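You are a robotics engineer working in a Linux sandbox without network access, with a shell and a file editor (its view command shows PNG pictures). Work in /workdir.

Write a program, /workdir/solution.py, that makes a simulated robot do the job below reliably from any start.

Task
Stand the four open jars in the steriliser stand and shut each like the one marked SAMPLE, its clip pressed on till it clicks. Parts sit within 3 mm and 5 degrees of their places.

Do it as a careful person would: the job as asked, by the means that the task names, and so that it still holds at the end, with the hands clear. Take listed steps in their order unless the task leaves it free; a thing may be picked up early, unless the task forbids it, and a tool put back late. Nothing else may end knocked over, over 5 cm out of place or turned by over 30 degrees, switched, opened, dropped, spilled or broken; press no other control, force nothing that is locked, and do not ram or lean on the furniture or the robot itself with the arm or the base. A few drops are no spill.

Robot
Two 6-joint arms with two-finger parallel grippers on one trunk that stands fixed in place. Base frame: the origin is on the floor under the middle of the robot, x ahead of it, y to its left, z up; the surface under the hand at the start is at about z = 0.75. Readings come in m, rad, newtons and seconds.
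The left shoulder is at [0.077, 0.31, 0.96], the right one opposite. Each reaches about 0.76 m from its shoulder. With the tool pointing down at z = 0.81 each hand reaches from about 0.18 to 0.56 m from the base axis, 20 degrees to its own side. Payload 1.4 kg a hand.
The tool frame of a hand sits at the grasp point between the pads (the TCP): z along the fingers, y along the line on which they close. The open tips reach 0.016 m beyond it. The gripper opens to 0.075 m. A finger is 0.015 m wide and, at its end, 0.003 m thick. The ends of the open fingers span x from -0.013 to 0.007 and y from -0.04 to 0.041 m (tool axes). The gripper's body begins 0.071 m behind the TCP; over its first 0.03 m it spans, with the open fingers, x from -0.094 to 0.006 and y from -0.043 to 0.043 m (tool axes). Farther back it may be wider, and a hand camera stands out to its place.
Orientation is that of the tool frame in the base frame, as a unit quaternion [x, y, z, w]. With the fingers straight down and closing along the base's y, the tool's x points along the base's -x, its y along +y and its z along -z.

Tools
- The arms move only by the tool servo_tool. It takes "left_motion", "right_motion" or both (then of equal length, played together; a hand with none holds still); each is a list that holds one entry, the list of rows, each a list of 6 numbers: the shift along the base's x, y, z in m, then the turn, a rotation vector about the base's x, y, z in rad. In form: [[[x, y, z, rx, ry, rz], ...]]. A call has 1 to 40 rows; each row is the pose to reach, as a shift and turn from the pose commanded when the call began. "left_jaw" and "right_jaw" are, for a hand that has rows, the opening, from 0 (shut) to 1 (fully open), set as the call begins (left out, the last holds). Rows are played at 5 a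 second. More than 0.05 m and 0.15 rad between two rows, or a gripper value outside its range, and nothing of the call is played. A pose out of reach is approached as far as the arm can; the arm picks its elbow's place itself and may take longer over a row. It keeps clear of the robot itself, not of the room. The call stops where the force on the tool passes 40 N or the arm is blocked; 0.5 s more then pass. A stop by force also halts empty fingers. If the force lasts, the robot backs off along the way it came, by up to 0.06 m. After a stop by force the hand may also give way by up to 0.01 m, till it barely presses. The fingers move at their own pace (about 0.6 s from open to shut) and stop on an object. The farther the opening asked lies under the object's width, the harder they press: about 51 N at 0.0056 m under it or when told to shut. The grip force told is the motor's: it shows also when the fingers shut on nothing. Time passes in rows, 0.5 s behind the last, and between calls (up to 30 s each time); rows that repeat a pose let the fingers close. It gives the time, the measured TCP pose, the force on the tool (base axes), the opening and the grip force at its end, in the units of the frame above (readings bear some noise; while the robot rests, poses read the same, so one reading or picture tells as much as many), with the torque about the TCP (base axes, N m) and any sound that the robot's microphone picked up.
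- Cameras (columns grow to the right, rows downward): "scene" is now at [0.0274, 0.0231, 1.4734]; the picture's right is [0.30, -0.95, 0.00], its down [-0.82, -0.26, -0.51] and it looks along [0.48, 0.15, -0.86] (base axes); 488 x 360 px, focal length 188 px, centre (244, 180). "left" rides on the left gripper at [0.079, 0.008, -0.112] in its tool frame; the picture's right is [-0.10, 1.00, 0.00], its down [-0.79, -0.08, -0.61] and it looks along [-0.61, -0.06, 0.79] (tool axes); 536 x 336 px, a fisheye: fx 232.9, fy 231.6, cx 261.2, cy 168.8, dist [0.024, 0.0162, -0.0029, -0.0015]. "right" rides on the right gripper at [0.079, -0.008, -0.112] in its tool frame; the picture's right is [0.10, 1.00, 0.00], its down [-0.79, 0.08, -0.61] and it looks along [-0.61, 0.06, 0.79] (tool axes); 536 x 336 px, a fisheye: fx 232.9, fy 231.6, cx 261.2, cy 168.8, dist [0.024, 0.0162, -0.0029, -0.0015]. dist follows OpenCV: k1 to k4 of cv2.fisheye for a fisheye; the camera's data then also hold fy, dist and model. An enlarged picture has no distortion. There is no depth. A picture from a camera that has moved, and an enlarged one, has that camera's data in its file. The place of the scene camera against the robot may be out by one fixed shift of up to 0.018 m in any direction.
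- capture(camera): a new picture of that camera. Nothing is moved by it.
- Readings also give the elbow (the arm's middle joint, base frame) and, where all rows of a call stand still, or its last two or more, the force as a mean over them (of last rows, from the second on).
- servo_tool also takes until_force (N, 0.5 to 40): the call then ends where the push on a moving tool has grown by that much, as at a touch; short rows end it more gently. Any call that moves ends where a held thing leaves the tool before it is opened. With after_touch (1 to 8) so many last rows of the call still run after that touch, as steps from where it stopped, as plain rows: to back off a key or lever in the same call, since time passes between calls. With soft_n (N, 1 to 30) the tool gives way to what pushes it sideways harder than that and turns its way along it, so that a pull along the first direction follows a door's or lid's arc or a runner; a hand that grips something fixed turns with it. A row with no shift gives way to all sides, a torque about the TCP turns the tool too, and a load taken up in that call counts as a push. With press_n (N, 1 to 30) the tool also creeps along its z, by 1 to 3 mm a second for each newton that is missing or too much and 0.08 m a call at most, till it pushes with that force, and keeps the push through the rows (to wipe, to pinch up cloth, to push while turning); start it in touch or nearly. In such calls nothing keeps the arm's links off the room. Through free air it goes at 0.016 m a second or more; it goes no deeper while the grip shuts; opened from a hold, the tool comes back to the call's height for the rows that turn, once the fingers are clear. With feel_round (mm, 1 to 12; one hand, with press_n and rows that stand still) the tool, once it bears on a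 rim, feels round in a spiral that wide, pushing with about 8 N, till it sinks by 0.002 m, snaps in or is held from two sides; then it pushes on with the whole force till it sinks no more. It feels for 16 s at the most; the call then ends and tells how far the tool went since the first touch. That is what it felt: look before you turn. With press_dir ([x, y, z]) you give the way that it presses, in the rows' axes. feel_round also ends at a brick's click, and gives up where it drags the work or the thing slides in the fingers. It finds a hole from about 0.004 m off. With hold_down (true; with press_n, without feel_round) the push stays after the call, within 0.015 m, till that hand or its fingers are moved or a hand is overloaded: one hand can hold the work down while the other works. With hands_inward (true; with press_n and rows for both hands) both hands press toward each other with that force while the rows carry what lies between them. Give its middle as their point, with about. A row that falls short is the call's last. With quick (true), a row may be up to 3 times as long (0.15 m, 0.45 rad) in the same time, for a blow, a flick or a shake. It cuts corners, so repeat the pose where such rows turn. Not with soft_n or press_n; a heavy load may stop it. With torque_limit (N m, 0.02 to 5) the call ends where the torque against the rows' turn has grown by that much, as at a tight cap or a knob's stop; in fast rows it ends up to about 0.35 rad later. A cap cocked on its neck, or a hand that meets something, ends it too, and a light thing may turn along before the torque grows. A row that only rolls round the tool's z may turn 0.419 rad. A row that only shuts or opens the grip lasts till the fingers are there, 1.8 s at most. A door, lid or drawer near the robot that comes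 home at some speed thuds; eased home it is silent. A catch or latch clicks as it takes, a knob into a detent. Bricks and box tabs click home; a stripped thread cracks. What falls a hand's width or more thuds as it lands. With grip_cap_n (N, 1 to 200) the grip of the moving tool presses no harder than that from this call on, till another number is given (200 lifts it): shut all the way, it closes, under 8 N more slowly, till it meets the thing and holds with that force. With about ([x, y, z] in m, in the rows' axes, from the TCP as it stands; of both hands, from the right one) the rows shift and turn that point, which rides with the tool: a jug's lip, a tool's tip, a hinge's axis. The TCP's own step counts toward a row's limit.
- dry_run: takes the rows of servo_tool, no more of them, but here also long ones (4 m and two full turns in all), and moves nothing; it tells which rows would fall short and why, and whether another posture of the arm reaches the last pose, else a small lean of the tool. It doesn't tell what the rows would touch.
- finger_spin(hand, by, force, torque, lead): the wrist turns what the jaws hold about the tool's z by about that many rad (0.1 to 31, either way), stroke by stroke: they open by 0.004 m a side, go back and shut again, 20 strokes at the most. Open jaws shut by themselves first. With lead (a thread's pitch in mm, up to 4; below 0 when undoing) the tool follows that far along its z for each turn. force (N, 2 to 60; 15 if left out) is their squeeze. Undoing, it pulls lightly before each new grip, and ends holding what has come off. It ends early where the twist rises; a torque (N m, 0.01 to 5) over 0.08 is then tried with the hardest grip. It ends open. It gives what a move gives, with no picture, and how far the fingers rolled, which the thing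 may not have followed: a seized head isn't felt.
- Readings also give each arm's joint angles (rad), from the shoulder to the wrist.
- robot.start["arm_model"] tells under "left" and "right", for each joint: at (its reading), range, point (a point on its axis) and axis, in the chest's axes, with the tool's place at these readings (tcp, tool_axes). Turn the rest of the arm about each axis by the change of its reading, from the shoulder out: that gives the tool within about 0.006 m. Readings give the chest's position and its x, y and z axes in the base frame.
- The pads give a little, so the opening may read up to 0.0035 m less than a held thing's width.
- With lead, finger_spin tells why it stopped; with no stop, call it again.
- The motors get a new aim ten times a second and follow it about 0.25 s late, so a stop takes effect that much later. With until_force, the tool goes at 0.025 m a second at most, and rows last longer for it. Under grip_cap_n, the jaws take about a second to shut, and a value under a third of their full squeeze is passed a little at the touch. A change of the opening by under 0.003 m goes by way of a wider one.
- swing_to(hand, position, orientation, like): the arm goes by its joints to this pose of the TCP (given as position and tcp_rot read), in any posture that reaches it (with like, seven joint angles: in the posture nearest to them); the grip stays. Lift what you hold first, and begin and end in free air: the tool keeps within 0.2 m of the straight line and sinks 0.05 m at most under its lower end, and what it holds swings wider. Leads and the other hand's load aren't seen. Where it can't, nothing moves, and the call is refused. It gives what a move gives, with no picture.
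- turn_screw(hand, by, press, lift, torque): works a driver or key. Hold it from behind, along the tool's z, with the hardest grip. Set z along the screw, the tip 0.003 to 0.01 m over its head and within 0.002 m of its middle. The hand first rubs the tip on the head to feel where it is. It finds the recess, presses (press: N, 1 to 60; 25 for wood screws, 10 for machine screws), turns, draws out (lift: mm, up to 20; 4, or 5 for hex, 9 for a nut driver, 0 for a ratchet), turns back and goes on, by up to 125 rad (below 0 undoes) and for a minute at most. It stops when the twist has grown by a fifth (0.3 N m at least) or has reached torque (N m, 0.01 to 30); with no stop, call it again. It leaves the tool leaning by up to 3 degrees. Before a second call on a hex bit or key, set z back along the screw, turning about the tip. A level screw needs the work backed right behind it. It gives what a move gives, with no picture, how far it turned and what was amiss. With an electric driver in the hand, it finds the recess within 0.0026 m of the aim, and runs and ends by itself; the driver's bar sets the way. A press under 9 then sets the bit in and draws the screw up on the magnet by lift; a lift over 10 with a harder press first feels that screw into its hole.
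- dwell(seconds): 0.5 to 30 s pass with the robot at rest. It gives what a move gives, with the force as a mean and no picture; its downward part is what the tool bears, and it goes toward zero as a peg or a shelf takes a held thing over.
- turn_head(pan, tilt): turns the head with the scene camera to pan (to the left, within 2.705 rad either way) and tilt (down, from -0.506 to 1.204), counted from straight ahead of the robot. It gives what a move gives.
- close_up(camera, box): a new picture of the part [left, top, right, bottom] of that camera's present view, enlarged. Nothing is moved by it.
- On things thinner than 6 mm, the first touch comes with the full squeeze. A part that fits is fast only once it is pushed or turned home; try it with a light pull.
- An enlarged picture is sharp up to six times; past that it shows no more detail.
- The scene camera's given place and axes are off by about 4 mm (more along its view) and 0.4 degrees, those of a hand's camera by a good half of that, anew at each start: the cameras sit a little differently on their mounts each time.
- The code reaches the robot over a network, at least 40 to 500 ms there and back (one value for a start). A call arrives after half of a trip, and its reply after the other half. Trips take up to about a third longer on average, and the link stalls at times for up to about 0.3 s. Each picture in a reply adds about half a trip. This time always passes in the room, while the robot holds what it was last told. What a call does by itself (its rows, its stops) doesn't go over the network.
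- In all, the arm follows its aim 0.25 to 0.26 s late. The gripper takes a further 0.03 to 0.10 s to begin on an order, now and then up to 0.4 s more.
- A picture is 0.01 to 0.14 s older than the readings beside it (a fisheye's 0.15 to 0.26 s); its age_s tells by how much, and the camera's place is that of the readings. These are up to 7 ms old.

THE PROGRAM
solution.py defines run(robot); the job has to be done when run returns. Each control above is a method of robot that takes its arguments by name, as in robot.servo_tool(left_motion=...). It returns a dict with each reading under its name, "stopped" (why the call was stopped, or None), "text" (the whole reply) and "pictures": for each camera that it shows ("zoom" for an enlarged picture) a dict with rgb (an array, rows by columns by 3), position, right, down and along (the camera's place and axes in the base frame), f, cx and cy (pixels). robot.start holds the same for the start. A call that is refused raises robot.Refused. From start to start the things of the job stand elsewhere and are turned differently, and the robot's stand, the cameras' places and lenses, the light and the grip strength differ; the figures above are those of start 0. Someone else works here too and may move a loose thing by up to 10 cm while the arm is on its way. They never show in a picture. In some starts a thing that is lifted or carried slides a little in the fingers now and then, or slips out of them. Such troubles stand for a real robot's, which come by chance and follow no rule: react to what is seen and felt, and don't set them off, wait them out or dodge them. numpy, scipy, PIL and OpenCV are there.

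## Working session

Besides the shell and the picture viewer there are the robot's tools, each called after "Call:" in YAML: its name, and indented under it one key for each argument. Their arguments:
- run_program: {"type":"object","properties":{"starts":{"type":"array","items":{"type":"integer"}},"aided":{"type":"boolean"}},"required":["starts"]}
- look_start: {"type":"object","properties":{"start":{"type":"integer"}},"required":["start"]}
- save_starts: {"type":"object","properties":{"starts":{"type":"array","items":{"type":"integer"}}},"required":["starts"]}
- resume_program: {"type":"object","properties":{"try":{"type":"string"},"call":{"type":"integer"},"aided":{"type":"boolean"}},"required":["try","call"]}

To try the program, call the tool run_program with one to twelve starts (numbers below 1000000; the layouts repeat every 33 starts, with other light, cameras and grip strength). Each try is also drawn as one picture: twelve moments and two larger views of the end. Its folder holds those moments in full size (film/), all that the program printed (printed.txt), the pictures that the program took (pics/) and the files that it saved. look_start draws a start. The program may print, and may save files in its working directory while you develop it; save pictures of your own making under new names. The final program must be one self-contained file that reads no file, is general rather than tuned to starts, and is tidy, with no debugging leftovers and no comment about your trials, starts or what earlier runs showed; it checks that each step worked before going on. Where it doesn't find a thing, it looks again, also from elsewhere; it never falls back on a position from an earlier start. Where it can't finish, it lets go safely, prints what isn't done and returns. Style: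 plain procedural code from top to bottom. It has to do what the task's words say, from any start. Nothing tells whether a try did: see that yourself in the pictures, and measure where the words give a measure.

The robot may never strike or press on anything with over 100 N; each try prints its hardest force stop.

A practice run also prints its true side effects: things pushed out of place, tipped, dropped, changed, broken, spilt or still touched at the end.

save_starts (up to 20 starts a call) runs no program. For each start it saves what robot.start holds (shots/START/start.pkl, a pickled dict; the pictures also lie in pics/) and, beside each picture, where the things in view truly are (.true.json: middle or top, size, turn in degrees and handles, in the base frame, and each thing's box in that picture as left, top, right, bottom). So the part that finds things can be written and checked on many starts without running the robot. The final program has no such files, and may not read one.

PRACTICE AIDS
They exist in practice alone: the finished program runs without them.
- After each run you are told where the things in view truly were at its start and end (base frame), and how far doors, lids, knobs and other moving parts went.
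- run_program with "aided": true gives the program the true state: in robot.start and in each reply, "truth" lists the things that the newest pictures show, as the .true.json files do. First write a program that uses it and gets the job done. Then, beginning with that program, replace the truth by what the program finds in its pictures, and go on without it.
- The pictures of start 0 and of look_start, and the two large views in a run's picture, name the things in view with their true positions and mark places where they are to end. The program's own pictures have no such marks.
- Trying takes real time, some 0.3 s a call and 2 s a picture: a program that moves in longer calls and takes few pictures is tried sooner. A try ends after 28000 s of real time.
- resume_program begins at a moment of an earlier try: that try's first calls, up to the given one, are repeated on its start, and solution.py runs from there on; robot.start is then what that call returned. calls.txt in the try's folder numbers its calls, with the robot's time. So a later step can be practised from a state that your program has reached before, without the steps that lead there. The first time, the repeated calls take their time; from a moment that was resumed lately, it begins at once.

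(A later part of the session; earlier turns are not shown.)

```bash
cd /workdir && wc -l src/*.py && cat src/70_plan.py
```

```text
   63 src/10_geometry.py
  236 src/20_arm.py
   56 src/30_camera.py
  165 src/40_shapes.py
   75 src/50_space.py
  161 src/60_calibration.py
  268 src/65_survey.py
  228 src/70_plan.py
  287 src/80_handle.py
  153 src/90_job.py
 1692 total
# ---------------------------------------------------------------- choosing holds

HOVER = 0.04
EXTRA_MOVE = 4.0
PUSH_GAP = 0.009


def holds(place, pinch, width, leans, spins=EVERY_YAW, twist=0.0, room=0.02, **traits):
    """Ways to hold a part: the point of the tool that pinch gives for each lean comes to this place in the part.
    Each has the tool's pose in the part's frame for all the spins that come to the same. The traits are
    play: how far from the width the fingers may come to rest;
    slews: the yaws and tilts by which a light part may be taken askew, for the fingers to turn it square;
    upright: whether the hold only works on a part that stands;
    seats: whether the camera measures the part well enough in it to seat it. The others serve to fetch it."""
    return [{"pinch": shift(*pinch(lean)), "width": width, "opening": min(width + room, FULL_OPENING), "spins": spins,
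             "tools": np.array([turn("z", spin) @ shift(*place) @ turn("y", -lean) @ turn("z", twist) @ DOWN
                                @ np.linalg.inv(shift(*pinch(lean))) for spin in spins]),
             "cost": 0.0, "play": 0.003, "slews": [(0, 0)], "upright": False, "seats": False, **traits}
            for lean in np.radians(leans)]


def pad(depth):
    return lambda lean: (0, 0, depth)


def lowest_corner(lean):
    return 0.005 * np.tanh(4 * lean), 0, 0.015


LEANS = [*range(-30, 40, 5), *range(40, 66, 2)]
FAR_LEANS = range(36, 66, 2)
ALONG, ACROSS = (0, np.pi), (np.pi / 2, -np.pi / 2)
SLANTS = np.radians([32, 49, -32, -49])
SLEWS = [(0, 0), (0.26, 0), (-0.26, 0)]
TIPPED = [(yaw, tilt) for yaw, _ in SLEWS for tilt in (0, 0.45, -0.45, 0.55, -0.55, 0.65, -0.65)]
KNOB = {"slews": SLEWS, "upright": True}
# The dearer holds turn a part over, take a far one by its near edge, or twist the hand to keep its camera up.
HOLDS = {
    "jar": [*holds((0, 0, 0.0605), pad(0.007), 0.057, LEANS, seats=True),
            *holds((0, 0, 0.036), pad(0.004), 0.055, range(-140, 141, 10), cost=1, seats=True),
            *holds((0, 0, 0.014), pad(0.008), 0.053, range(110, 146, 5), cost=3)],
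    "ring": [*holds((0, 0.0257, 0), lowest_corner, 0.0052, LEANS, room=0.0133, seats=True),
             *holds((0, -0.0257, 0), lowest_corner, 0.0052, LEANS, room=0.0133, seats=True)],
    "lid": [*holds((0, 0, 0.0095), pad(0.01), 0.057, LEANS, seats=True),
            *holds((-0.006, 0, 0.01), pad(0.013), 0.056, FAR_LEANS, cost=2)],
    "clip": [*holds((0, 0, 0.0385), pad(0.01), 0.017, LEANS, ALONG, seats=True, **KNOB),
             *holds((0, 0, 0.037), pad(0.01), 0.015, LEANS, ACROSS, cost=0.5, **KNOB),
             *holds((0, 0, 0.018), pad(0.008), 0.066, range(-180, 180, 10), ALONG, cost=2, play=0.006, slews=SLEWS),
             *holds((-0.004, 0, 0.0385), pad(0.013), 0.017, FAR_LEANS, ALONG, cost=3, **KNOB),
             *holds((-0.024, 0, 0.027), pad(0.01), 0.0155, FAR_LEANS, ACROSS, cost=3, **KNOB),
             *(hold for slant in SLANTS for hold in holds((0, 0, 0.0385), pad(0.01), 0.022, LEANS[6::2],
                                                          slant + ALONG, cost=3, upright=True)),
             *(hold for twist in ACROSS for hold in holds((0, 0, 0.035), pad(0.009), 0.012, [90], ALONG, twist, 0.04,
                                                          cost=5, slews=TIPPED))],
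}
# A lid that no hold reaches is pushed along the table with the shut fingertips.
PUSHES = [hold for twist in (0, *ACROSS) for hold in holds((0, 0, 0.006), pad(0.016), 0.0, range(20, 60, 5), twist=twist)]


def margins_of(heights):
    """The height map widened by the room that a hand must have, and by the room that it should have."""
    return widened(heights, 0.004), widened(heights, 0.012)


def tool_costs(arm, tools, opening, margins):
    """How awkward each pose of the tool is; infinite where it is out of reach or the hand would hit something."""
    costs = np.full(len(tools), np.inf)
    near = np.linalg.norm(tools[:, :2, 3] - arm["base"][:2], axis=1) < 0.75
    chosen = np.flatnonzero(near & (tools[:, 2, 2] < -0.4))
    if len(chosen) == 0:
        return costs
    joints = joints_for(arm, tools[chosen])
    room = np.minimum(room_in_joints(joints), room_in_joints(joints_for(arm, shift(z=HOVER) @ tools[chosen])))
    chosen, joints, room = chosen[room > 0.06], joints[room > 0.06], room[room > 0.06]
    hand, sight = hand_points(opening), moved(tools[chosen], np.linspace([0.03, 0, 0], arm["mount"][:3, 3], 6)[1:-1])
    points = moved(tools[chosen], hand)
    tight, loose = (points[..., 2] - height_at(heights, points) for heights in margins)
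    cramped = (loose < np.clip(-hand[:, 2] * 0.2, -0.002, 0.012)).any(axis=1)
    blind = (sight[..., 2] + 0.012 < height_at(margins[0], sight)).any(axis=1)
    lean = np.arccos(np.clip(-tools[chosen, 2, 2], -1, 1))
    awkward = (lean / 0.6)**2 + (joints[:, 4] / 0.7)**2 + (joints[:, 5] / 1.3)**2 + np.maximum(0.25 - room, 0) * 10
    for miss in arm["misses"]:
        awkward += 2 * np.exp(-((joints - miss)**2).sum(axis=1) / 0.1)
    costs[chosen] = np.where(tight.min(axis=1) > -0.002, awkward + 2 * cramped + 4 * blind, np.inf)
    return costs


def hold_costs(arm, hold, poses, margins):
    """How awkward a hold is for each of these poses of a part (rows) in each of its spins (columns)."""
    costs = tool_costs(arm, (poses[:, None] @ hold["tools"]).reshape(-1, 4, 4), hold["opening"], margins)
    costs = costs.reshape(len(poses), len(hold["tools"])) + hold["cost"] / 2
    return np.where(hold["upright"] & (poses[:, 2, 2:3] < 0.7), np.inf, costs)


def cost_table(arms, kind, poses, margins):
    """The least cost for each of these poses of a part (rows) with each arm and hold (columns)."""
    return np.array([hold_costs(arm, hold, poses, margins).min(axis=1) for arm in arms for hold in HOLDS[kind]]).T


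def best_grip(arm, hold, pose, margins):
    """The cost of taking a part with this hold, the tool's pose for it, and the part's pose in the fingers."""
    pinch = shift(*(hold["tools"][0] @ hold["pinch"])[:3, 3])
    pivot = shift(*(pose @ pinch)[:3, 3])
    slewed = np.array([pivot @ turn("z", yaw) @ np.linalg.inv(pivot) @ pose @ pinch @ turn("y", tilt) @ np.linalg.inv(pinch)
                       for yaw, tilt in hold["slews"]])
    costs = hold_costs(arm, hold, slewed, margins) + (np.square(hold["slews"]) @ [11, 2])[:, None]
    slew, spin = np.unravel_index(np.argmin(costs), costs.shape)
    return costs[slew, spin], slewed[slew] @ hold["tools"][spin], np.linalg.inv(hold["tools"][spin])


def taking_costs(arms, thing, margins):
    return np.array([best_grip(arm, hold, thing["pose"], margins)[0] for arm in arms for hold in HOLDS[thing["kind"]]])


def resting_poses(world, thing, heights):
    """Poses on free spots of the board in which a part can wait for another hold or the other hand."""
    kind = thing["kind"]
    spots = moved(world["board"], level_grid(np.arange(-0.12, 0.13, 0.03), np.arange(-0.36, 0.37, 0.03), 0.0))
    spots = spots[height_at(widened(heights, 0.05), spots) < BOARD + 0.001]
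    rests = RESTS[kind][:2 if thing["pose"][2, 2] < 0.7 and kind in ("jar", "clip") else 1]
    return np.array([shift(*spot) @ shift(z=height) @ turn("z", yaw) @ turn("y", tilt) @ shift(z=-LANDMARKS[kind][0])
                     for tilt, height, yaws in rests for yaw in (yaws[:1] if kind == "ring" else yaws)
                     for spot in spots]).reshape(-1, 4, 4)


def first_move(arms, thing, taking, poses, table, onward, detours):
    """The first move on a thing's cheapest way. The table tells the costs of holding it at each pose (row),
    and onward what it costs to leave it there; so many times it may be put down on the way."""
    for _ in range(detours):
        onward = np.minimum(onward, (table + (table + onward[:, None]).min(axis=0)).min(axis=1) + EXTRA_MOVE)
    totals = taking + table + onward[:, None]
    row, column = np.unravel_index(np.argmin(totals), totals.shape)
    arm, hold = divmod(column, len(HOLDS[thing["kind"]]))
    return {"cost": totals[row, column] + 3 * thing["missed"], "least": taking.min(), "thing": thing, "arm": arms[arm],
            "hold": HOLDS[thing["kind"]][hold], "goal": poses[row], "stack": None, "row": row}


def seat_poses(world, cup, kind):
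    """The poses in which the next part may sit on a stack; a clip keeps clear of the ring's tab."""
    stack = world["stacks"][cup]
    seat = shift(*(stack[0]["pose"] if stack else world["stand"] @ shift(*CUP_PLACES[cup]))[:2, 3], PLATE + SEATS[kind])
    poses = np.array([seat @ turn("z", yaw) for yaw in (EVERY_YAW[:12] if kind == "clip" else [0])])
    return poses[np.abs(poses[:, :3, 1] @ stack[1]["pose"][:3, 0]) < 0.8] if kind == "clip" else poses


def strays_at(world, cup):
    """The loose things that lie on a cup or its stack, the topmost first."""
    centre = (world["stand"] @ shift(*CUP_PLACES[cup]))[:2, 3]
    strays = [thing for thing in world["things"] if np.linalg.norm(points_of(thing)[:, :2] - centre, axis=1).min() < 0.03]
    return sorted(strays, key=lambda thing: -landmark(thing)[2])


def plan_seating(arms, world, cup, kind):
    """The next move that brings a part of this kind to this cup; None if there is no way."""
    seats, strays = seat_poses(world, cup, kind), strays_at(world, cup)
    if len(strays) > 1 or strays and strays[0]["kind"] != kind:
        return plan_fetching(arms, world, strays[0])
    seating = 1.5 * cost_table(arms, kind, seats, margins_of(heights_of(world, world["stacks"][cup] + strays)))
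    seating[:, [not hold["seats"] for _ in arms for hold in HOLDS[kind]]] = np.inf
    for detours in (0, 3):
        moves = []
        for thing in strays or [thing for thing in world["things"] if thing["kind"] == kind]:
            heights = heights_of(world, [thing])
            margins = margins_of(heights)
            rests = resting_poses(world, thing, heights) if detours else seats[:0]
            table = np.r_[seating, cost_table(arms, kind, rests, margins)]
            onward = np.r_[np.zeros(len(seats)), np.full(len(rests), np.inf)]
            taking = taking_costs(arms, thing, margins)
            moves.append(first_move(arms, thing, taking, np.r_[seats, rests], table, onward, detours))
        moves = [move for move in moves if np.isfinite(move["cost"])]
        move = min(moves, key=lambda move: move["cost"] - move["least"], default=None)
        if move and move["cost"] - move["least"] < seating.min() + EXTRA_MOVE:
            break
    return dict(move, stack=world["stacks"][cup]) if move and move["row"] < len(seats) else move


def with_full_stacks(world, heights):
    heights = heights.copy()
    for place in CUP_PLACES:
        add_block(heights, moved(world["stand"] @ shift(*place), SHAPES["sample"][:, :3]))
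    return heights


def plan_pushing(arms, world, lid):
    """The move that pushes a lid over level ground toward where a hold reaches it; None if there is none."""
    heights, pose, moves = heights_of(world, [lid]), lid["pose"], []
    margins, with_lid, rim = margins_of(heights), margins_of(heights_of(world)), points_of(lid)[::5]
    for way in (turn("z", yaw)[:3, 0] for yaw in EVERY_YAW):
        lengths = np.arange(0.01, 0.12, 0.01)
        level = height_at(heights, rim + np.outer(lengths, way)[:, None]).max(axis=1) < landmark(lid)[2]
        lengths = lengths[np.cumprod(level) > 0]
        goals = np.reshape([shift(*way * length) @ pose for length in lengths], (-1, 4, 4))
        onward = cost_table(arms, "lid", goals, margins).min(axis=1) + 50 * lengths
        if np.isfinite(onward).any():
            stroke = way * min(lengths[np.argmin(onward)], 0.035)
            for arm, push in product(arms, PUSHES):
                tools = shift(*-way * (0.029 + PUSH_GAP)) @ pose @ push["tools"]
                costs = (tool_costs(arm, tools, 0.0, with_lid) + 2 * onward.min()
                         + tool_costs(arm, shift(*stroke + way * PUSH_GAP) @ tools, 0.0, margins))
                hold = dict(push, opening=0.0, tools=np.linalg.inv(pose) @ tools[[np.argmin(costs)]])
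                moves.append({"cost": costs.min(), "thing": lid, "arm": arm, "hold": hold,
                              "goal": shift(*stroke) @ pose, "stack": None})
    return min((move for move in moves if np.isfinite(move["cost"])), key=lambda move: move["cost"], default=None)


def plan_fetching(arms, world, thing):
    """The next move that brings a thing to a free spot where the hands get at it well; None if there is none."""
    heights = heights_of(world, [thing])
    margins, rests = margins_of(with_full_stacks(world, heights)), resting_poses(world, thing, heights)
    rests = rests[np.linalg.norm(rests[:, :2, 3] - thing["pose"][:2, 3], axis=1) > 0.07]
    if len(rests) == 0:
        return None
    table = cost_table(arms, thing["kind"], rests, margins)
    onward = np.minimum(table.reshape(len(rests), len(arms), -1).min(axis=2), EXTRA_MOVE).sum(axis=1)
    onward[rests[:, 2, 2] < 0.7] = np.inf
    move = first_move(arms, thing, taking_costs(arms, thing, margins_of(heights)), rests, table, onward, 3)
    if np.isfinite(move["cost"]):
        return move
    return plan_pushing(arms, world, thing) if thing["kind"] == "lid" else None


def will_be_shut_in(arms, world, thing):
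    """Whether a thing will be out of reach once the stand is full, or much harder to get at than before."""
    heights = heights_of(world, world["things"])
    now, later = (taking_costs(arms, thing, margins_of(map_)).min() for map_ in (heights, with_full_stacks(world, heights)))
    return later >= now + 2.5
```

```bash
cd /workdir && cat src/80_handle.py src/90_job.py
```

```text
# ---------------------------------------------------------------- taking and putting down

WEIGHTS = {"jar": 1.5, "ring": 0.0, "lid": 0.3, "clip": 0.1}
# How far over its seat each part begins to slip over or into what is below it, and how far aside it may be there.
ENTRIES = {"jar": 0.022, "ring": 0.0095, "lid": 0.0065, "clip": 0.029}
LEEWAYS = {"jar": 0.0025, "ring": 0.0012, "lid": 0.0018, "clip": 0.0018}
LEAST_CLOSE_SUPPORT = {"jar": 0.36, "ring": 0.5, "lid": 0.36, "clip": 0.38}
OFF_CENTRE = 0.0017


def finger_clouds(arm):
    return [moved(tool_pose(arm), finger_points(arm["opening"], side)) for side in (1, -1)]


def spot(camera, world, arm, thing, reach):
    """Note the thing's pose as this hand picture shows it; False if it isn't within a few times this reach."""
    kind, cover = thing["kind"], silhouettes(camera, finger_clouds(arm))
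    seen = refit(camera, thing, reach, cover)
    others = [refit(camera, thing, 2 * reach, cover, 0.2)]
    if seen["support"] < LEAST_CLOSE_SUPPORT[kind] + 0.15:
        others.append(recognise(camera, kind, project(camera, landmark(thing)), grounds_of(world), cover))
    for other in others:
        seen = other if other["support"] > seen["support"] + 0.04 else seen
    if seen["support"] > LEAST_CLOSE_SUPPORT[kind]:
        thing.update(pose=seen["pose"], support=0.0, doubtful=False)
    return seen["support"] > LEAST_CLOSE_SUPPORT[kind]


def confirm(robot, world, arm, thing, reach):
    """Look at a thing with the hand camera from where that is, and forget the thing if it isn't there."""
    if spot(hand_view(robot, arm, landmark(thing), 0.06), world, arm, thing, reach):
        return True
    forget(world, thing)
    return False


def is_near(pose, other, distance, angle):
    step = step_between(pose, other)
    return np.linalg.norm(step[:3]) < distance and np.linalg.norm(step[3:]) < angle


def is_within(miss, aside, height):
    return np.linalg.norm(miss[:2]) < aside and abs(miss[2]) < height


def holding(arm, hold):
    return hold["width"] - 0.004 < arm["opening"] < hold["width"] + 0.005


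def forget(world, thing):
    world["things"] = [other for other in world["things"] if other is not thing]
    world["lost"] = landmark(thing)


def let_go(robot, arm, hold, height):
    set_jaws(robot, arm, hold["opening"])
    arm["tip"], arm["load"] = np.eye(4), 0.0
    rise(robot, arm, height)


def reach_for(robot, world, arm, thing, hold):
    """Look at a thing from close by and bring the fingers into this hold on it.
    Gives the thing's pose in the tool frame then; None if they don't get there."""
    margins, thin = margins_of(heights_of(world, [thing])), thing["kind"] == "ring"
    for attempt in range(5):
        cost, planned, in_hand = best_grip(arm, hold, thing["pose"], margins)
        hover = max(0.035, points_of(thing)[:, 2].max() - moved(planned, hand_points(0))[:, 2].min() + 0.018)
        if not (np.isfinite(cost)
                and travel(robot, arm, hover_joints(arm, planned, hover), heights_of(world), opening=hold["opening"])):
            return None
        before = thing["pose"]
        if not confirm(robot, world, arm, thing, 0.005):
            world["disproved"].append(thing)
            return None
        trim = shift(z=sunk_by(thing, grounds_of(world)[0], 0.008))
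        thing["pose"], arm["origin"] = trim @ thing["pose"], arm["origin"] + trim[:3, 3]
        tool = thing["pose"] @ np.linalg.inv(before) @ planned
        if is_near(trim @ planned, tool, 0.005, 0.07 + 0.03 * attempt):
            miss = creep(robot, arm, shift(z=0.004 * thin) @ tool, 0.0015, 0.002)
            if thin and is_within(miss, 0.003, 0.004):
                miss = creep(robot, arm, shift(z=-0.002) @ tool, 0.005, 0.0015, tries=2) + [0, 0, 0.002]
            if is_within(miss, 0.0035, 0.003 + 0.001 * attempt):
                return shift(*miss @ tool[:3, :3] * [1, 0, 1]) @ in_hand
            rise(robot, arm, hover)
    return None


def take(robot, world, arm, thing, hold):
    """Grip a thing and lift it; False if it isn't in the fingers then."""
    in_hand = reach_for(robot, world, arm, thing, hold)
    if in_hand is None:
        return False
    set_jaws(robot, arm, 0)
    if holding(arm, hold):
        arm["tip"], arm["load"] = in_hand, WEIGHTS[thing["kind"]]
        rise(robot, arm, 0.03)
    gripped = holding(arm, hold)
    thing["missed"] = 0 if gripped else thing["missed"] + 1
    if not gripped:
        let_go(robot, arm, hold, 0.04)
    return gripped


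def draw_near(robot, world, arm, lid, hold, goal):
    """Press the fingertips on a lid and slide it to its goal; whether it has come nearer to that."""
    if reach_for(robot, world, arm, lid, hold) is None:
        return False
    way = (goal - lid["pose"])[:3, 3] * [1, 1, 0]
    path = joints_for(arm, np.array([shift(*step) for step in np.linspace(0, way, 4)]) @ tool_pose(arm))
    start, arm["load"] = tool_pose(arm), -4.0
    play(robot, arm, leg(arm, arm["command"], path, 12))
    relax(robot, arm)
    lid["pose"] = shift(*(tool_pose(arm) - start)[:2, 3] / 2) @ lid["pose"]
    rise(robot, arm, 0.045)
    return confirm(robot, world, arm, lid, 0.008) and is_near(lid["pose"], goal, np.linalg.norm(way) / 2, np.inf)


def held_part(camera, arm, kind, hold):
    """The pose of the part in the fingers, in the tool frame; None if the picture doesn't show it there."""
    tool, cover = tool_pose(arm), silhouettes(camera, finger_clouds(arm))
    slack, least = 0.1 if kind == "ring" else 0.03, LEAST_CLOSE_SUPPORT[kind]
    pinch, best = tool @ hold["pinch"], None
    for factor, roll, pitch in ((1, 0, 0), (2.5, 0, 0), (1.5, 0.3, 0), (1.5, -0.3, 0), (2, 0, 0.4), (2, 0, -0.4)):
        if (roll or pitch) and least > LEAST_CLOSE_SUPPORT[kind] + 0.12:
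            break
        guess = pinch @ turn("x", roll) @ turn("y", pitch) @ np.linalg.inv(pinch) @ tip_pose(arm)
        pose, support = fit_shape(camera, SHAPES[kind], guess, pinch,
                                  [0.003 * factor, 0.0006, 0.003 * factor, slack, 0.1 * factor, slack], cover)
        if support > least:
            best, least = np.linalg.inv(tool) @ pose, support + 0.04
    return best


def seat_view(robot, world, arm, point, seat):
    """A hand picture at the stand. Where it shows enough holes, they trim the arm's calibration for this seat."""
    camera = hand_view(robot, arm, point, 0.085)
    stand = stand_by_holes(camera, world["stand"])
    camera["trimmed"] = stand is not None
    if camera["trimmed"]:
        error = (stand @ np.linalg.inv(world["stand"]) @ seat - seat)[:3, 3]
        arm["origin"], camera["pose"] = arm["origin"] - error, shift(*-error) @ camera["pose"]
    return camera


def stack_foot(camera, stack, guess, clouds):
    """Where the picture shows the foot of a stack's axis; the guess if it doesn't."""
    foot = shift(*guess[:2, 3], PLATE)
    shape = np.concatenate([raised(SHAPES[part["kind"]], SEATS[part["kind"]]) for part in stack if part["kind"] != "clip"])
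    shape = shape[(shape[:, 2] > ENTRIES["jar"]) & (np.hypot(shape[:, 0], shape[:, 1]) < 0.0292)]
    spread = [0.0015, 0.0015, 0.0008] if camera["trimmed"] else [0.003, 0.003, 0.003]
    pose, support = fit_shape(camera, shape, foot, foot, [*spread, 0, 0, 0], silhouettes(camera, clouds))
    return (pose if support > 0.3 else foot)[:3, 3]


def press_home(robot, arm):
    """Press harder and harder till the clip clicks; whether it does."""
    for force in (4, 8, 12, 16):
        arm["load"] = -force
        if arm["clicked"] or not play(robot, arm, eased(arm, [arm["command"], command_for(arm, arm["joints"])], 4)):
            break
    relax(robot, arm)
    return arm["clicked"]


def lower(robot, arm, kind, goal, seating, lenience):
    """Ease the part onto its goal; False if it comes out too far aside or a clip doesn't click.
    A ring is left over the jar's neck, which is in the way of the inner finger."""
    if seating:
        fingertips = moved(np.linalg.inv(arm["tip"]), hand_points(arm["opening"]))[:, 2].min()
        entry = shift(z=ENTRIES[kind] + 0.0025 - min(fingertips, 0)) @ goal
        if not is_within(creep(robot, arm, entry, 0.0008, 0.003), LEEWAYS[kind] * lenience, 0.006):
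            return False
        if kind == "ring":
            return True
    if not is_within(creep(robot, arm, shift(z=0.003) @ goal, 0.001, 0.002, tries=4), 0.004, 0.008) and seating:
        return False
    miss = creep(robot, arm, shift(z=-0.001) @ goal, 0.005, 0.0012, tries=2)
    if seating and kind == "clip":
        return is_within(miss, 0.0018 * lenience, 0.008) and press_home(robot, arm)
    return not seating or is_within(miss, 0.0025 * lenience, 0.004)


def handiest(arm, hold, goals, margins):
    """The goal, in any spin that comes to the same, at which the part in the fingers is easiest to let go of.
    The first one has the advantage; None if none will do."""
    goals = (goals[:, None] @ [turn("z", spin - hold["spins"][0]) for spin in hold["spins"]]).reshape(-1, 4, 4)
    costs = tool_costs(arm, goals @ np.linalg.inv(arm["tip"]), hold["opening"], margins)
    costs[1:] += 0.3
    return goals[np.argmin(costs)] if np.isfinite(costs).any() else None


def bring(robot, world, arm, thing, hold, goals, stack):
    """Carry the part to one of the goals, measure both there and ease it down; whether that worked."""
    kind, heights = thing["kind"], heights_of(world, [thing])
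    margins = margins_of(heights_of(world, [thing, *(stack or [])]))
    hover = max(0.035, 0 if stack is None else ENTRIES[kind] + 0.02)
    for attempt in range(6):
        goal = handiest(arm, hold, goals, margins)
        if goal is None:
            return False
        planned, origin = goal @ np.linalg.inv(arm["tip"]), arm["origin"]
        there = travel(robot, arm, hover_joints(arm, goal, hover), heights, moved(arm["tip"], SHAPES[kind][::7, :3]))
        if not holding(arm, hold):
            return False
        middle = (landmark(dict(thing, pose=tip_pose(arm))) + goal[:3, 3]) / 2
        camera = hand_view(robot, arm, middle, 0.07) if stack is None else seat_view(robot, world, arm, middle, goal)
        in_hand = held_part(camera, arm, kind, hold)
        arm["tip"] = arm["tip"] if in_hand is None else in_hand
        if stack:
            foot = stack_foot(camera, stack, goal, [*finger_clouds(arm), points_of(dict(thing, pose=tip_pose(arm)))])
            goal = shift(*foot + [0, 0, SEATS[kind]] - goal[:3, 3]) @ goal
        goals, planned = goal[None], shift(*arm["origin"] - origin) @ planned
        if there and is_near(planned, goal @ np.linalg.inv(arm["tip"]), 0.005, 0.06 + 0.01 * attempt):
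            arm["clicked"] = False
            if lower(robot, arm, kind, goal, stack is not None, 1 + 0.15 * attempt) or arm["clicked"]:
                thing["pose"] = goal
                return True
            rise(robot, arm, hover)
    return False


def square_up(robot, world, arm, centre, way):
    """Shut the fingers round the flange of the jar in a cup, along this way if the arm can. That draws the jar
    to the cup's centre, and a ring that hangs on its neck with it."""
    tools = np.concatenate([centre @ hold["tools"] for hold in HOLDS["jar"] if hold["cost"] == 0])
    others = [part for part in sum(world["stacks"], world["things"]) if is_near(part["pose"], centre, 0.09, np.inf)]
    costs = tool_costs(arm, tools, FULL_OPENING, margins_of(heights_of(world, others)))
    tool = tools[np.argmin(costs - 10 * np.abs(tools[:, :2, 1] @ unit(way[:2])))]
    if np.isfinite(costs).any() and travel(robot, arm, hover_joints(arm, tool, 0.045), heights_of(world), opening=FULL_OPENING):
        origin = arm["origin"]
        seat_view(robot, world, arm, centre[:3, 3] + [0, 0, 0.04], shift(z=SEATS["ring"]) @ centre)
        if np.linalg.norm(arm["origin"] - origin) > 0.002:
            arrive(robot, arm, hover_joints(arm, tool, 0.045))
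        if is_within(creep(robot, arm, tool, 0.0008, 0.003), 0.002, 0.006):
            set_jaws(robot, arm, 0.056)
            set_jaws(robot, arm, FULL_OPENING)
        rise(robot, arm, 0.045)


def sits_well(robot, world, arm, thing, stack):
    """Look at a part that was left on a stack, set right what is askew; whether it sits as it should."""
    kind = thing["kind"]
    centre = min((world["stand"] @ shift(*place) for place in CUP_PLACES),
                 key=lambda centre: np.linalg.norm((centre - thing["pose"])[:2, 3]))
    for attempt in range(4):
        camera = seat_view(robot, world, arm, landmark(thing) - [0, 0, SEATS[kind] / 3], thing["pose"])
        foot = stack_foot(camera, [*stack, thing], thing["pose"], finger_clouds(arm))
        for part in stack:
            part["pose"] = shift(*(foot - part["pose"][:3, 3])[:2]) @ part["pose"]
        seat = foot + [0, 0, SEATS[kind]]
        thing["pose"] = shift(*seat - thing["pose"][:3, 3]) @ upright(thing["pose"])
        if kind == "clip":
            return arm["clicked"]
        if not spot(camera, world, arm, thing, 0.003):
            forget(world, thing)
            return False
        askew, off_centre = thing["pose"][:3, 3] - seat, (foot - centre[:3, 3]) * camera["trimmed"]
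        seated = np.linalg.norm(askew) < 0.0024 and thing["pose"][2, 2] > np.cos(0.06)
        hanging = kind == "ring" and not seated and np.linalg.norm(askew[:2]) < 0.008
        if attempt == 3 or not (hanging or seated and np.linalg.norm(off_centre[:2]) > OFF_CENTRE):
            break
        square_up(robot, world, arm, centre, askew + 0.01 * thing["pose"][:3, 2] if hanging else off_centre)
    return seated


def put(robot, world, arm, thing, hold, goal, stack):
    """Put the part down at its goal, which is a seat on a stack or else on the board; whether that worked.
    A part that can't be brought there is laid on a free spot or else put back."""
    brought = bring(robot, world, arm, thing, hold, goal[None], stack)
    if not brought and holding(arm, hold):
        arm["misses"].append(arm["joints"])
        rests = resting_poses(world, thing, heights_of(world, [thing]))
        bring(robot, world, arm, thing, hold, np.r_[rests, [thing["pose"]]], None)
    lost = not holding(arm, hold)
    if lost:
        thing["pose"] = tip_pose(arm)
    elif thing["kind"] == "jar":
        relax(robot, arm)
        set_jaws(robot, arm, hold["width"] + 0.004)
    let_go(robot, arm, hold, 0.04)
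    if brought and stack is not None:
        return sits_well(robot, world, arm, thing, stack)
    if lost:
        forget(world, thing)
    return not lost and confirm(robot, world, arm, thing, 0.003) and brought


# ---------------------------------------------------------------- the job

# The heights to keep over while it isn't known where everything is.
UNKNOWN = np.full((len(MAP_X), len(MAP_Y)), 0.885, np.float32)
MOST_MOVES = 50
SEARCH_POINTS = level_grid(np.array([0.29, 0.46, 0.63]), np.arange(-0.4, 0.65, 0.17), BOARD).reshape(-1, 3)


def missing(world):
    return sum(wanted(world, kind) for kind in RESTS)


def loose_parts(world):
    return [thing for thing in world["things"] if thing["kind"] != "sample"]


def survey(robot, world):
    """Drop the loose things that the scene camera no longer shows where they were, and look for what is missing."""
    view = overview(robot, world["scene"])
    for thing in loose_parts(world):
        others = [points_of(other) for other in sum(world["stacks"], world["things"]) if other is not thing]
        nearer = in_front(view, others, landmark(thing))
        support = refit(view, thing, 0.002, silhouettes(view, nearer), tilt=0.03)["support"]
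        if support < 0.7 * thing["support"]:
            forget(world, thing)
        thing["support"] = support
    find_things(world, view, world["cast"])


def look_toward(robot, arms, point):
    """Bring the nearer hand high over the table to where its camera sees a point; that arm, or None."""
    other, arm = sorted(arms, key=lambda arm: -np.linalg.norm(point - arm["base"]))
    for joints in viewpoints(arm, point)[:1]:
        park(robot, other, UNKNOWN)
        travel(robot, arm, joints, UNKNOWN, opening=FULL_OPENING)
        return arm
    return None


def inspect(robot, arms, world, things):
    """Look at these things with the hand cameras, and drop those that aren't there."""
    for thing in things:
        arm, thing["doubtful"] = look_toward(robot, arms, landmark(thing)), False
        if arm and not confirm(robot, world, arm, thing, 0.005):
            world["disproved"].append(thing)


def search(robot, arms, world):
    """Look over the table with the hand cameras for what is missing, first where something was last lost."""
    for point in sorted([np.r_[world["lost"][:2], BOARD], *SEARCH_POINTS],
                        key=lambda point: np.linalg.norm(point[:2] - world["lost"][:2])):
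        arm = look_toward(robot, arms, point) if missing(world) else None
        if arm:
            find_things(world, hand_view(robot, arm, point, 0.14), arm["cast"], finger_clouds(arm))


def take_stock(robot, arms, world, thorough):
    """Bring the world up to date; the hand cameras help with what is doubtful or newly missing, or with all."""
    if thorough:
        world["disproved"], world["unfound"] = [], 0
    for _ in range(3):
        survey(robot, world)
        doubtful = [thing for thing in loose_parts(world) if thorough or thing["doubtful"]]
        inspect(robot, arms, world, doubtful)
        searching, thorough = missing(world) > world["unfound"], False
        if searching:
            search(robot, arms, world)
        world["unfound"] = missing(world)
        for arm in arms:
            park(robot, arm, UNKNOWN)
        if not searching:
            break


def cups_in_order(arms, world):
    """The cups, the farthest first, so that no hand has to reach over a finished jar."""
    places = moved(world["stand"], np.c_[CUP_PLACES, np.zeros(len(CUP_PLACES))])
    return np.argsort([-min(np.linalg.norm(place[:2] - arm["base"][:2]) for arm in arms) for place in places])


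def next_seating(arms, world):
    """The next move toward a seat in the lowest layer that can be worked on; None if there is none."""
    moves = (plan_seating(arms, world, cup, kind) for layer, kind in enumerate(SEATS)
             for cup in cups_in_order(arms, world) if len(world["stacks"][cup]) == layer)
    return next(filter(None, moves), None)


def next_fetch(arms, world):
    """The easiest move that fetches something from behind the stand; None if there is none."""
    moves = (plan_fetching(arms, world, thing) for thing in loose_parts(world) if will_be_shut_in(arms, world, thing))
    return min(filter(None, moves), key=lambda move: move["cost"], default=None)


def next_move(arms, world):
    """The next move, or None. What the jars would shut in is fetched before they go into the stand."""
    if any(world["stacks"]):
        return next_seating(arms, world) or next_fetch(arms, world)
    return next_fetch(arms, world) or next_seating(arms, world)


def carry_out(robot, world, move):
    """Take a thing and put it down; whether that worked."""
    arm, thing, stack, origin = move["arm"], move["thing"], move["stack"], move["arm"]["origin"]
    if move["hold"]["width"] == 0:
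        worked = push(robot, world, arm, thing, move["hold"], move["goal"])
    else:
        worked = (take(robot, world, arm, thing, move["hold"])
                  and put(robot, world, arm, thing, move["hold"], move["goal"], stack))
    if not worked:
        arm["misses"].append(arm["joints"])
    elif stack is not None:
        forget(world, thing)
        stack.append(thing)
    arm["origin"] = origin
    park(robot, arm, heights_of(world))
    return worked


def undone(world):
    """The parts that aren't in their places yet."""
    return [f"the {kind} at cup {cup + 1}" for cup, stack in enumerate(world["stacks"]) for kind in list(SEATS)[len(stack):]]


def work(robot, arms, world):
    """Make one move after another, looking at the table before each, till there is none left."""
    stuck = False
    for _ in range(MOST_MOVES):
        take_stock(robot, arms, world, thorough=stuck)
        move = next_move(arms, world)
        if move:
            carry_out(robot, world, move)
        if not undone(world) or stuck and not move:
            break
        stuck = not move


def run(robot):
    arms = new_arms(robot.start)
    for arm in arms:
        park(robot, arm, UNKNOWN)
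    world = first_look(robot)
    if world is None:
        print("Nothing is done: the steriliser stand is not to be seen.")
        return
    for arm in arms:
        calibrated = calibrate(robot, arm, world["stand"], UNKNOWN)
        park(robot, arm, UNKNOWN)
        if not calibrated:
            print(f"Nothing is done: the {arm['name']} hand's camera doesn't show the stand and the fingers.")
            return
    work(robot, arms, world)
    if undone(world):
        print("Not in place:", ", ".join(undone(world)))
```

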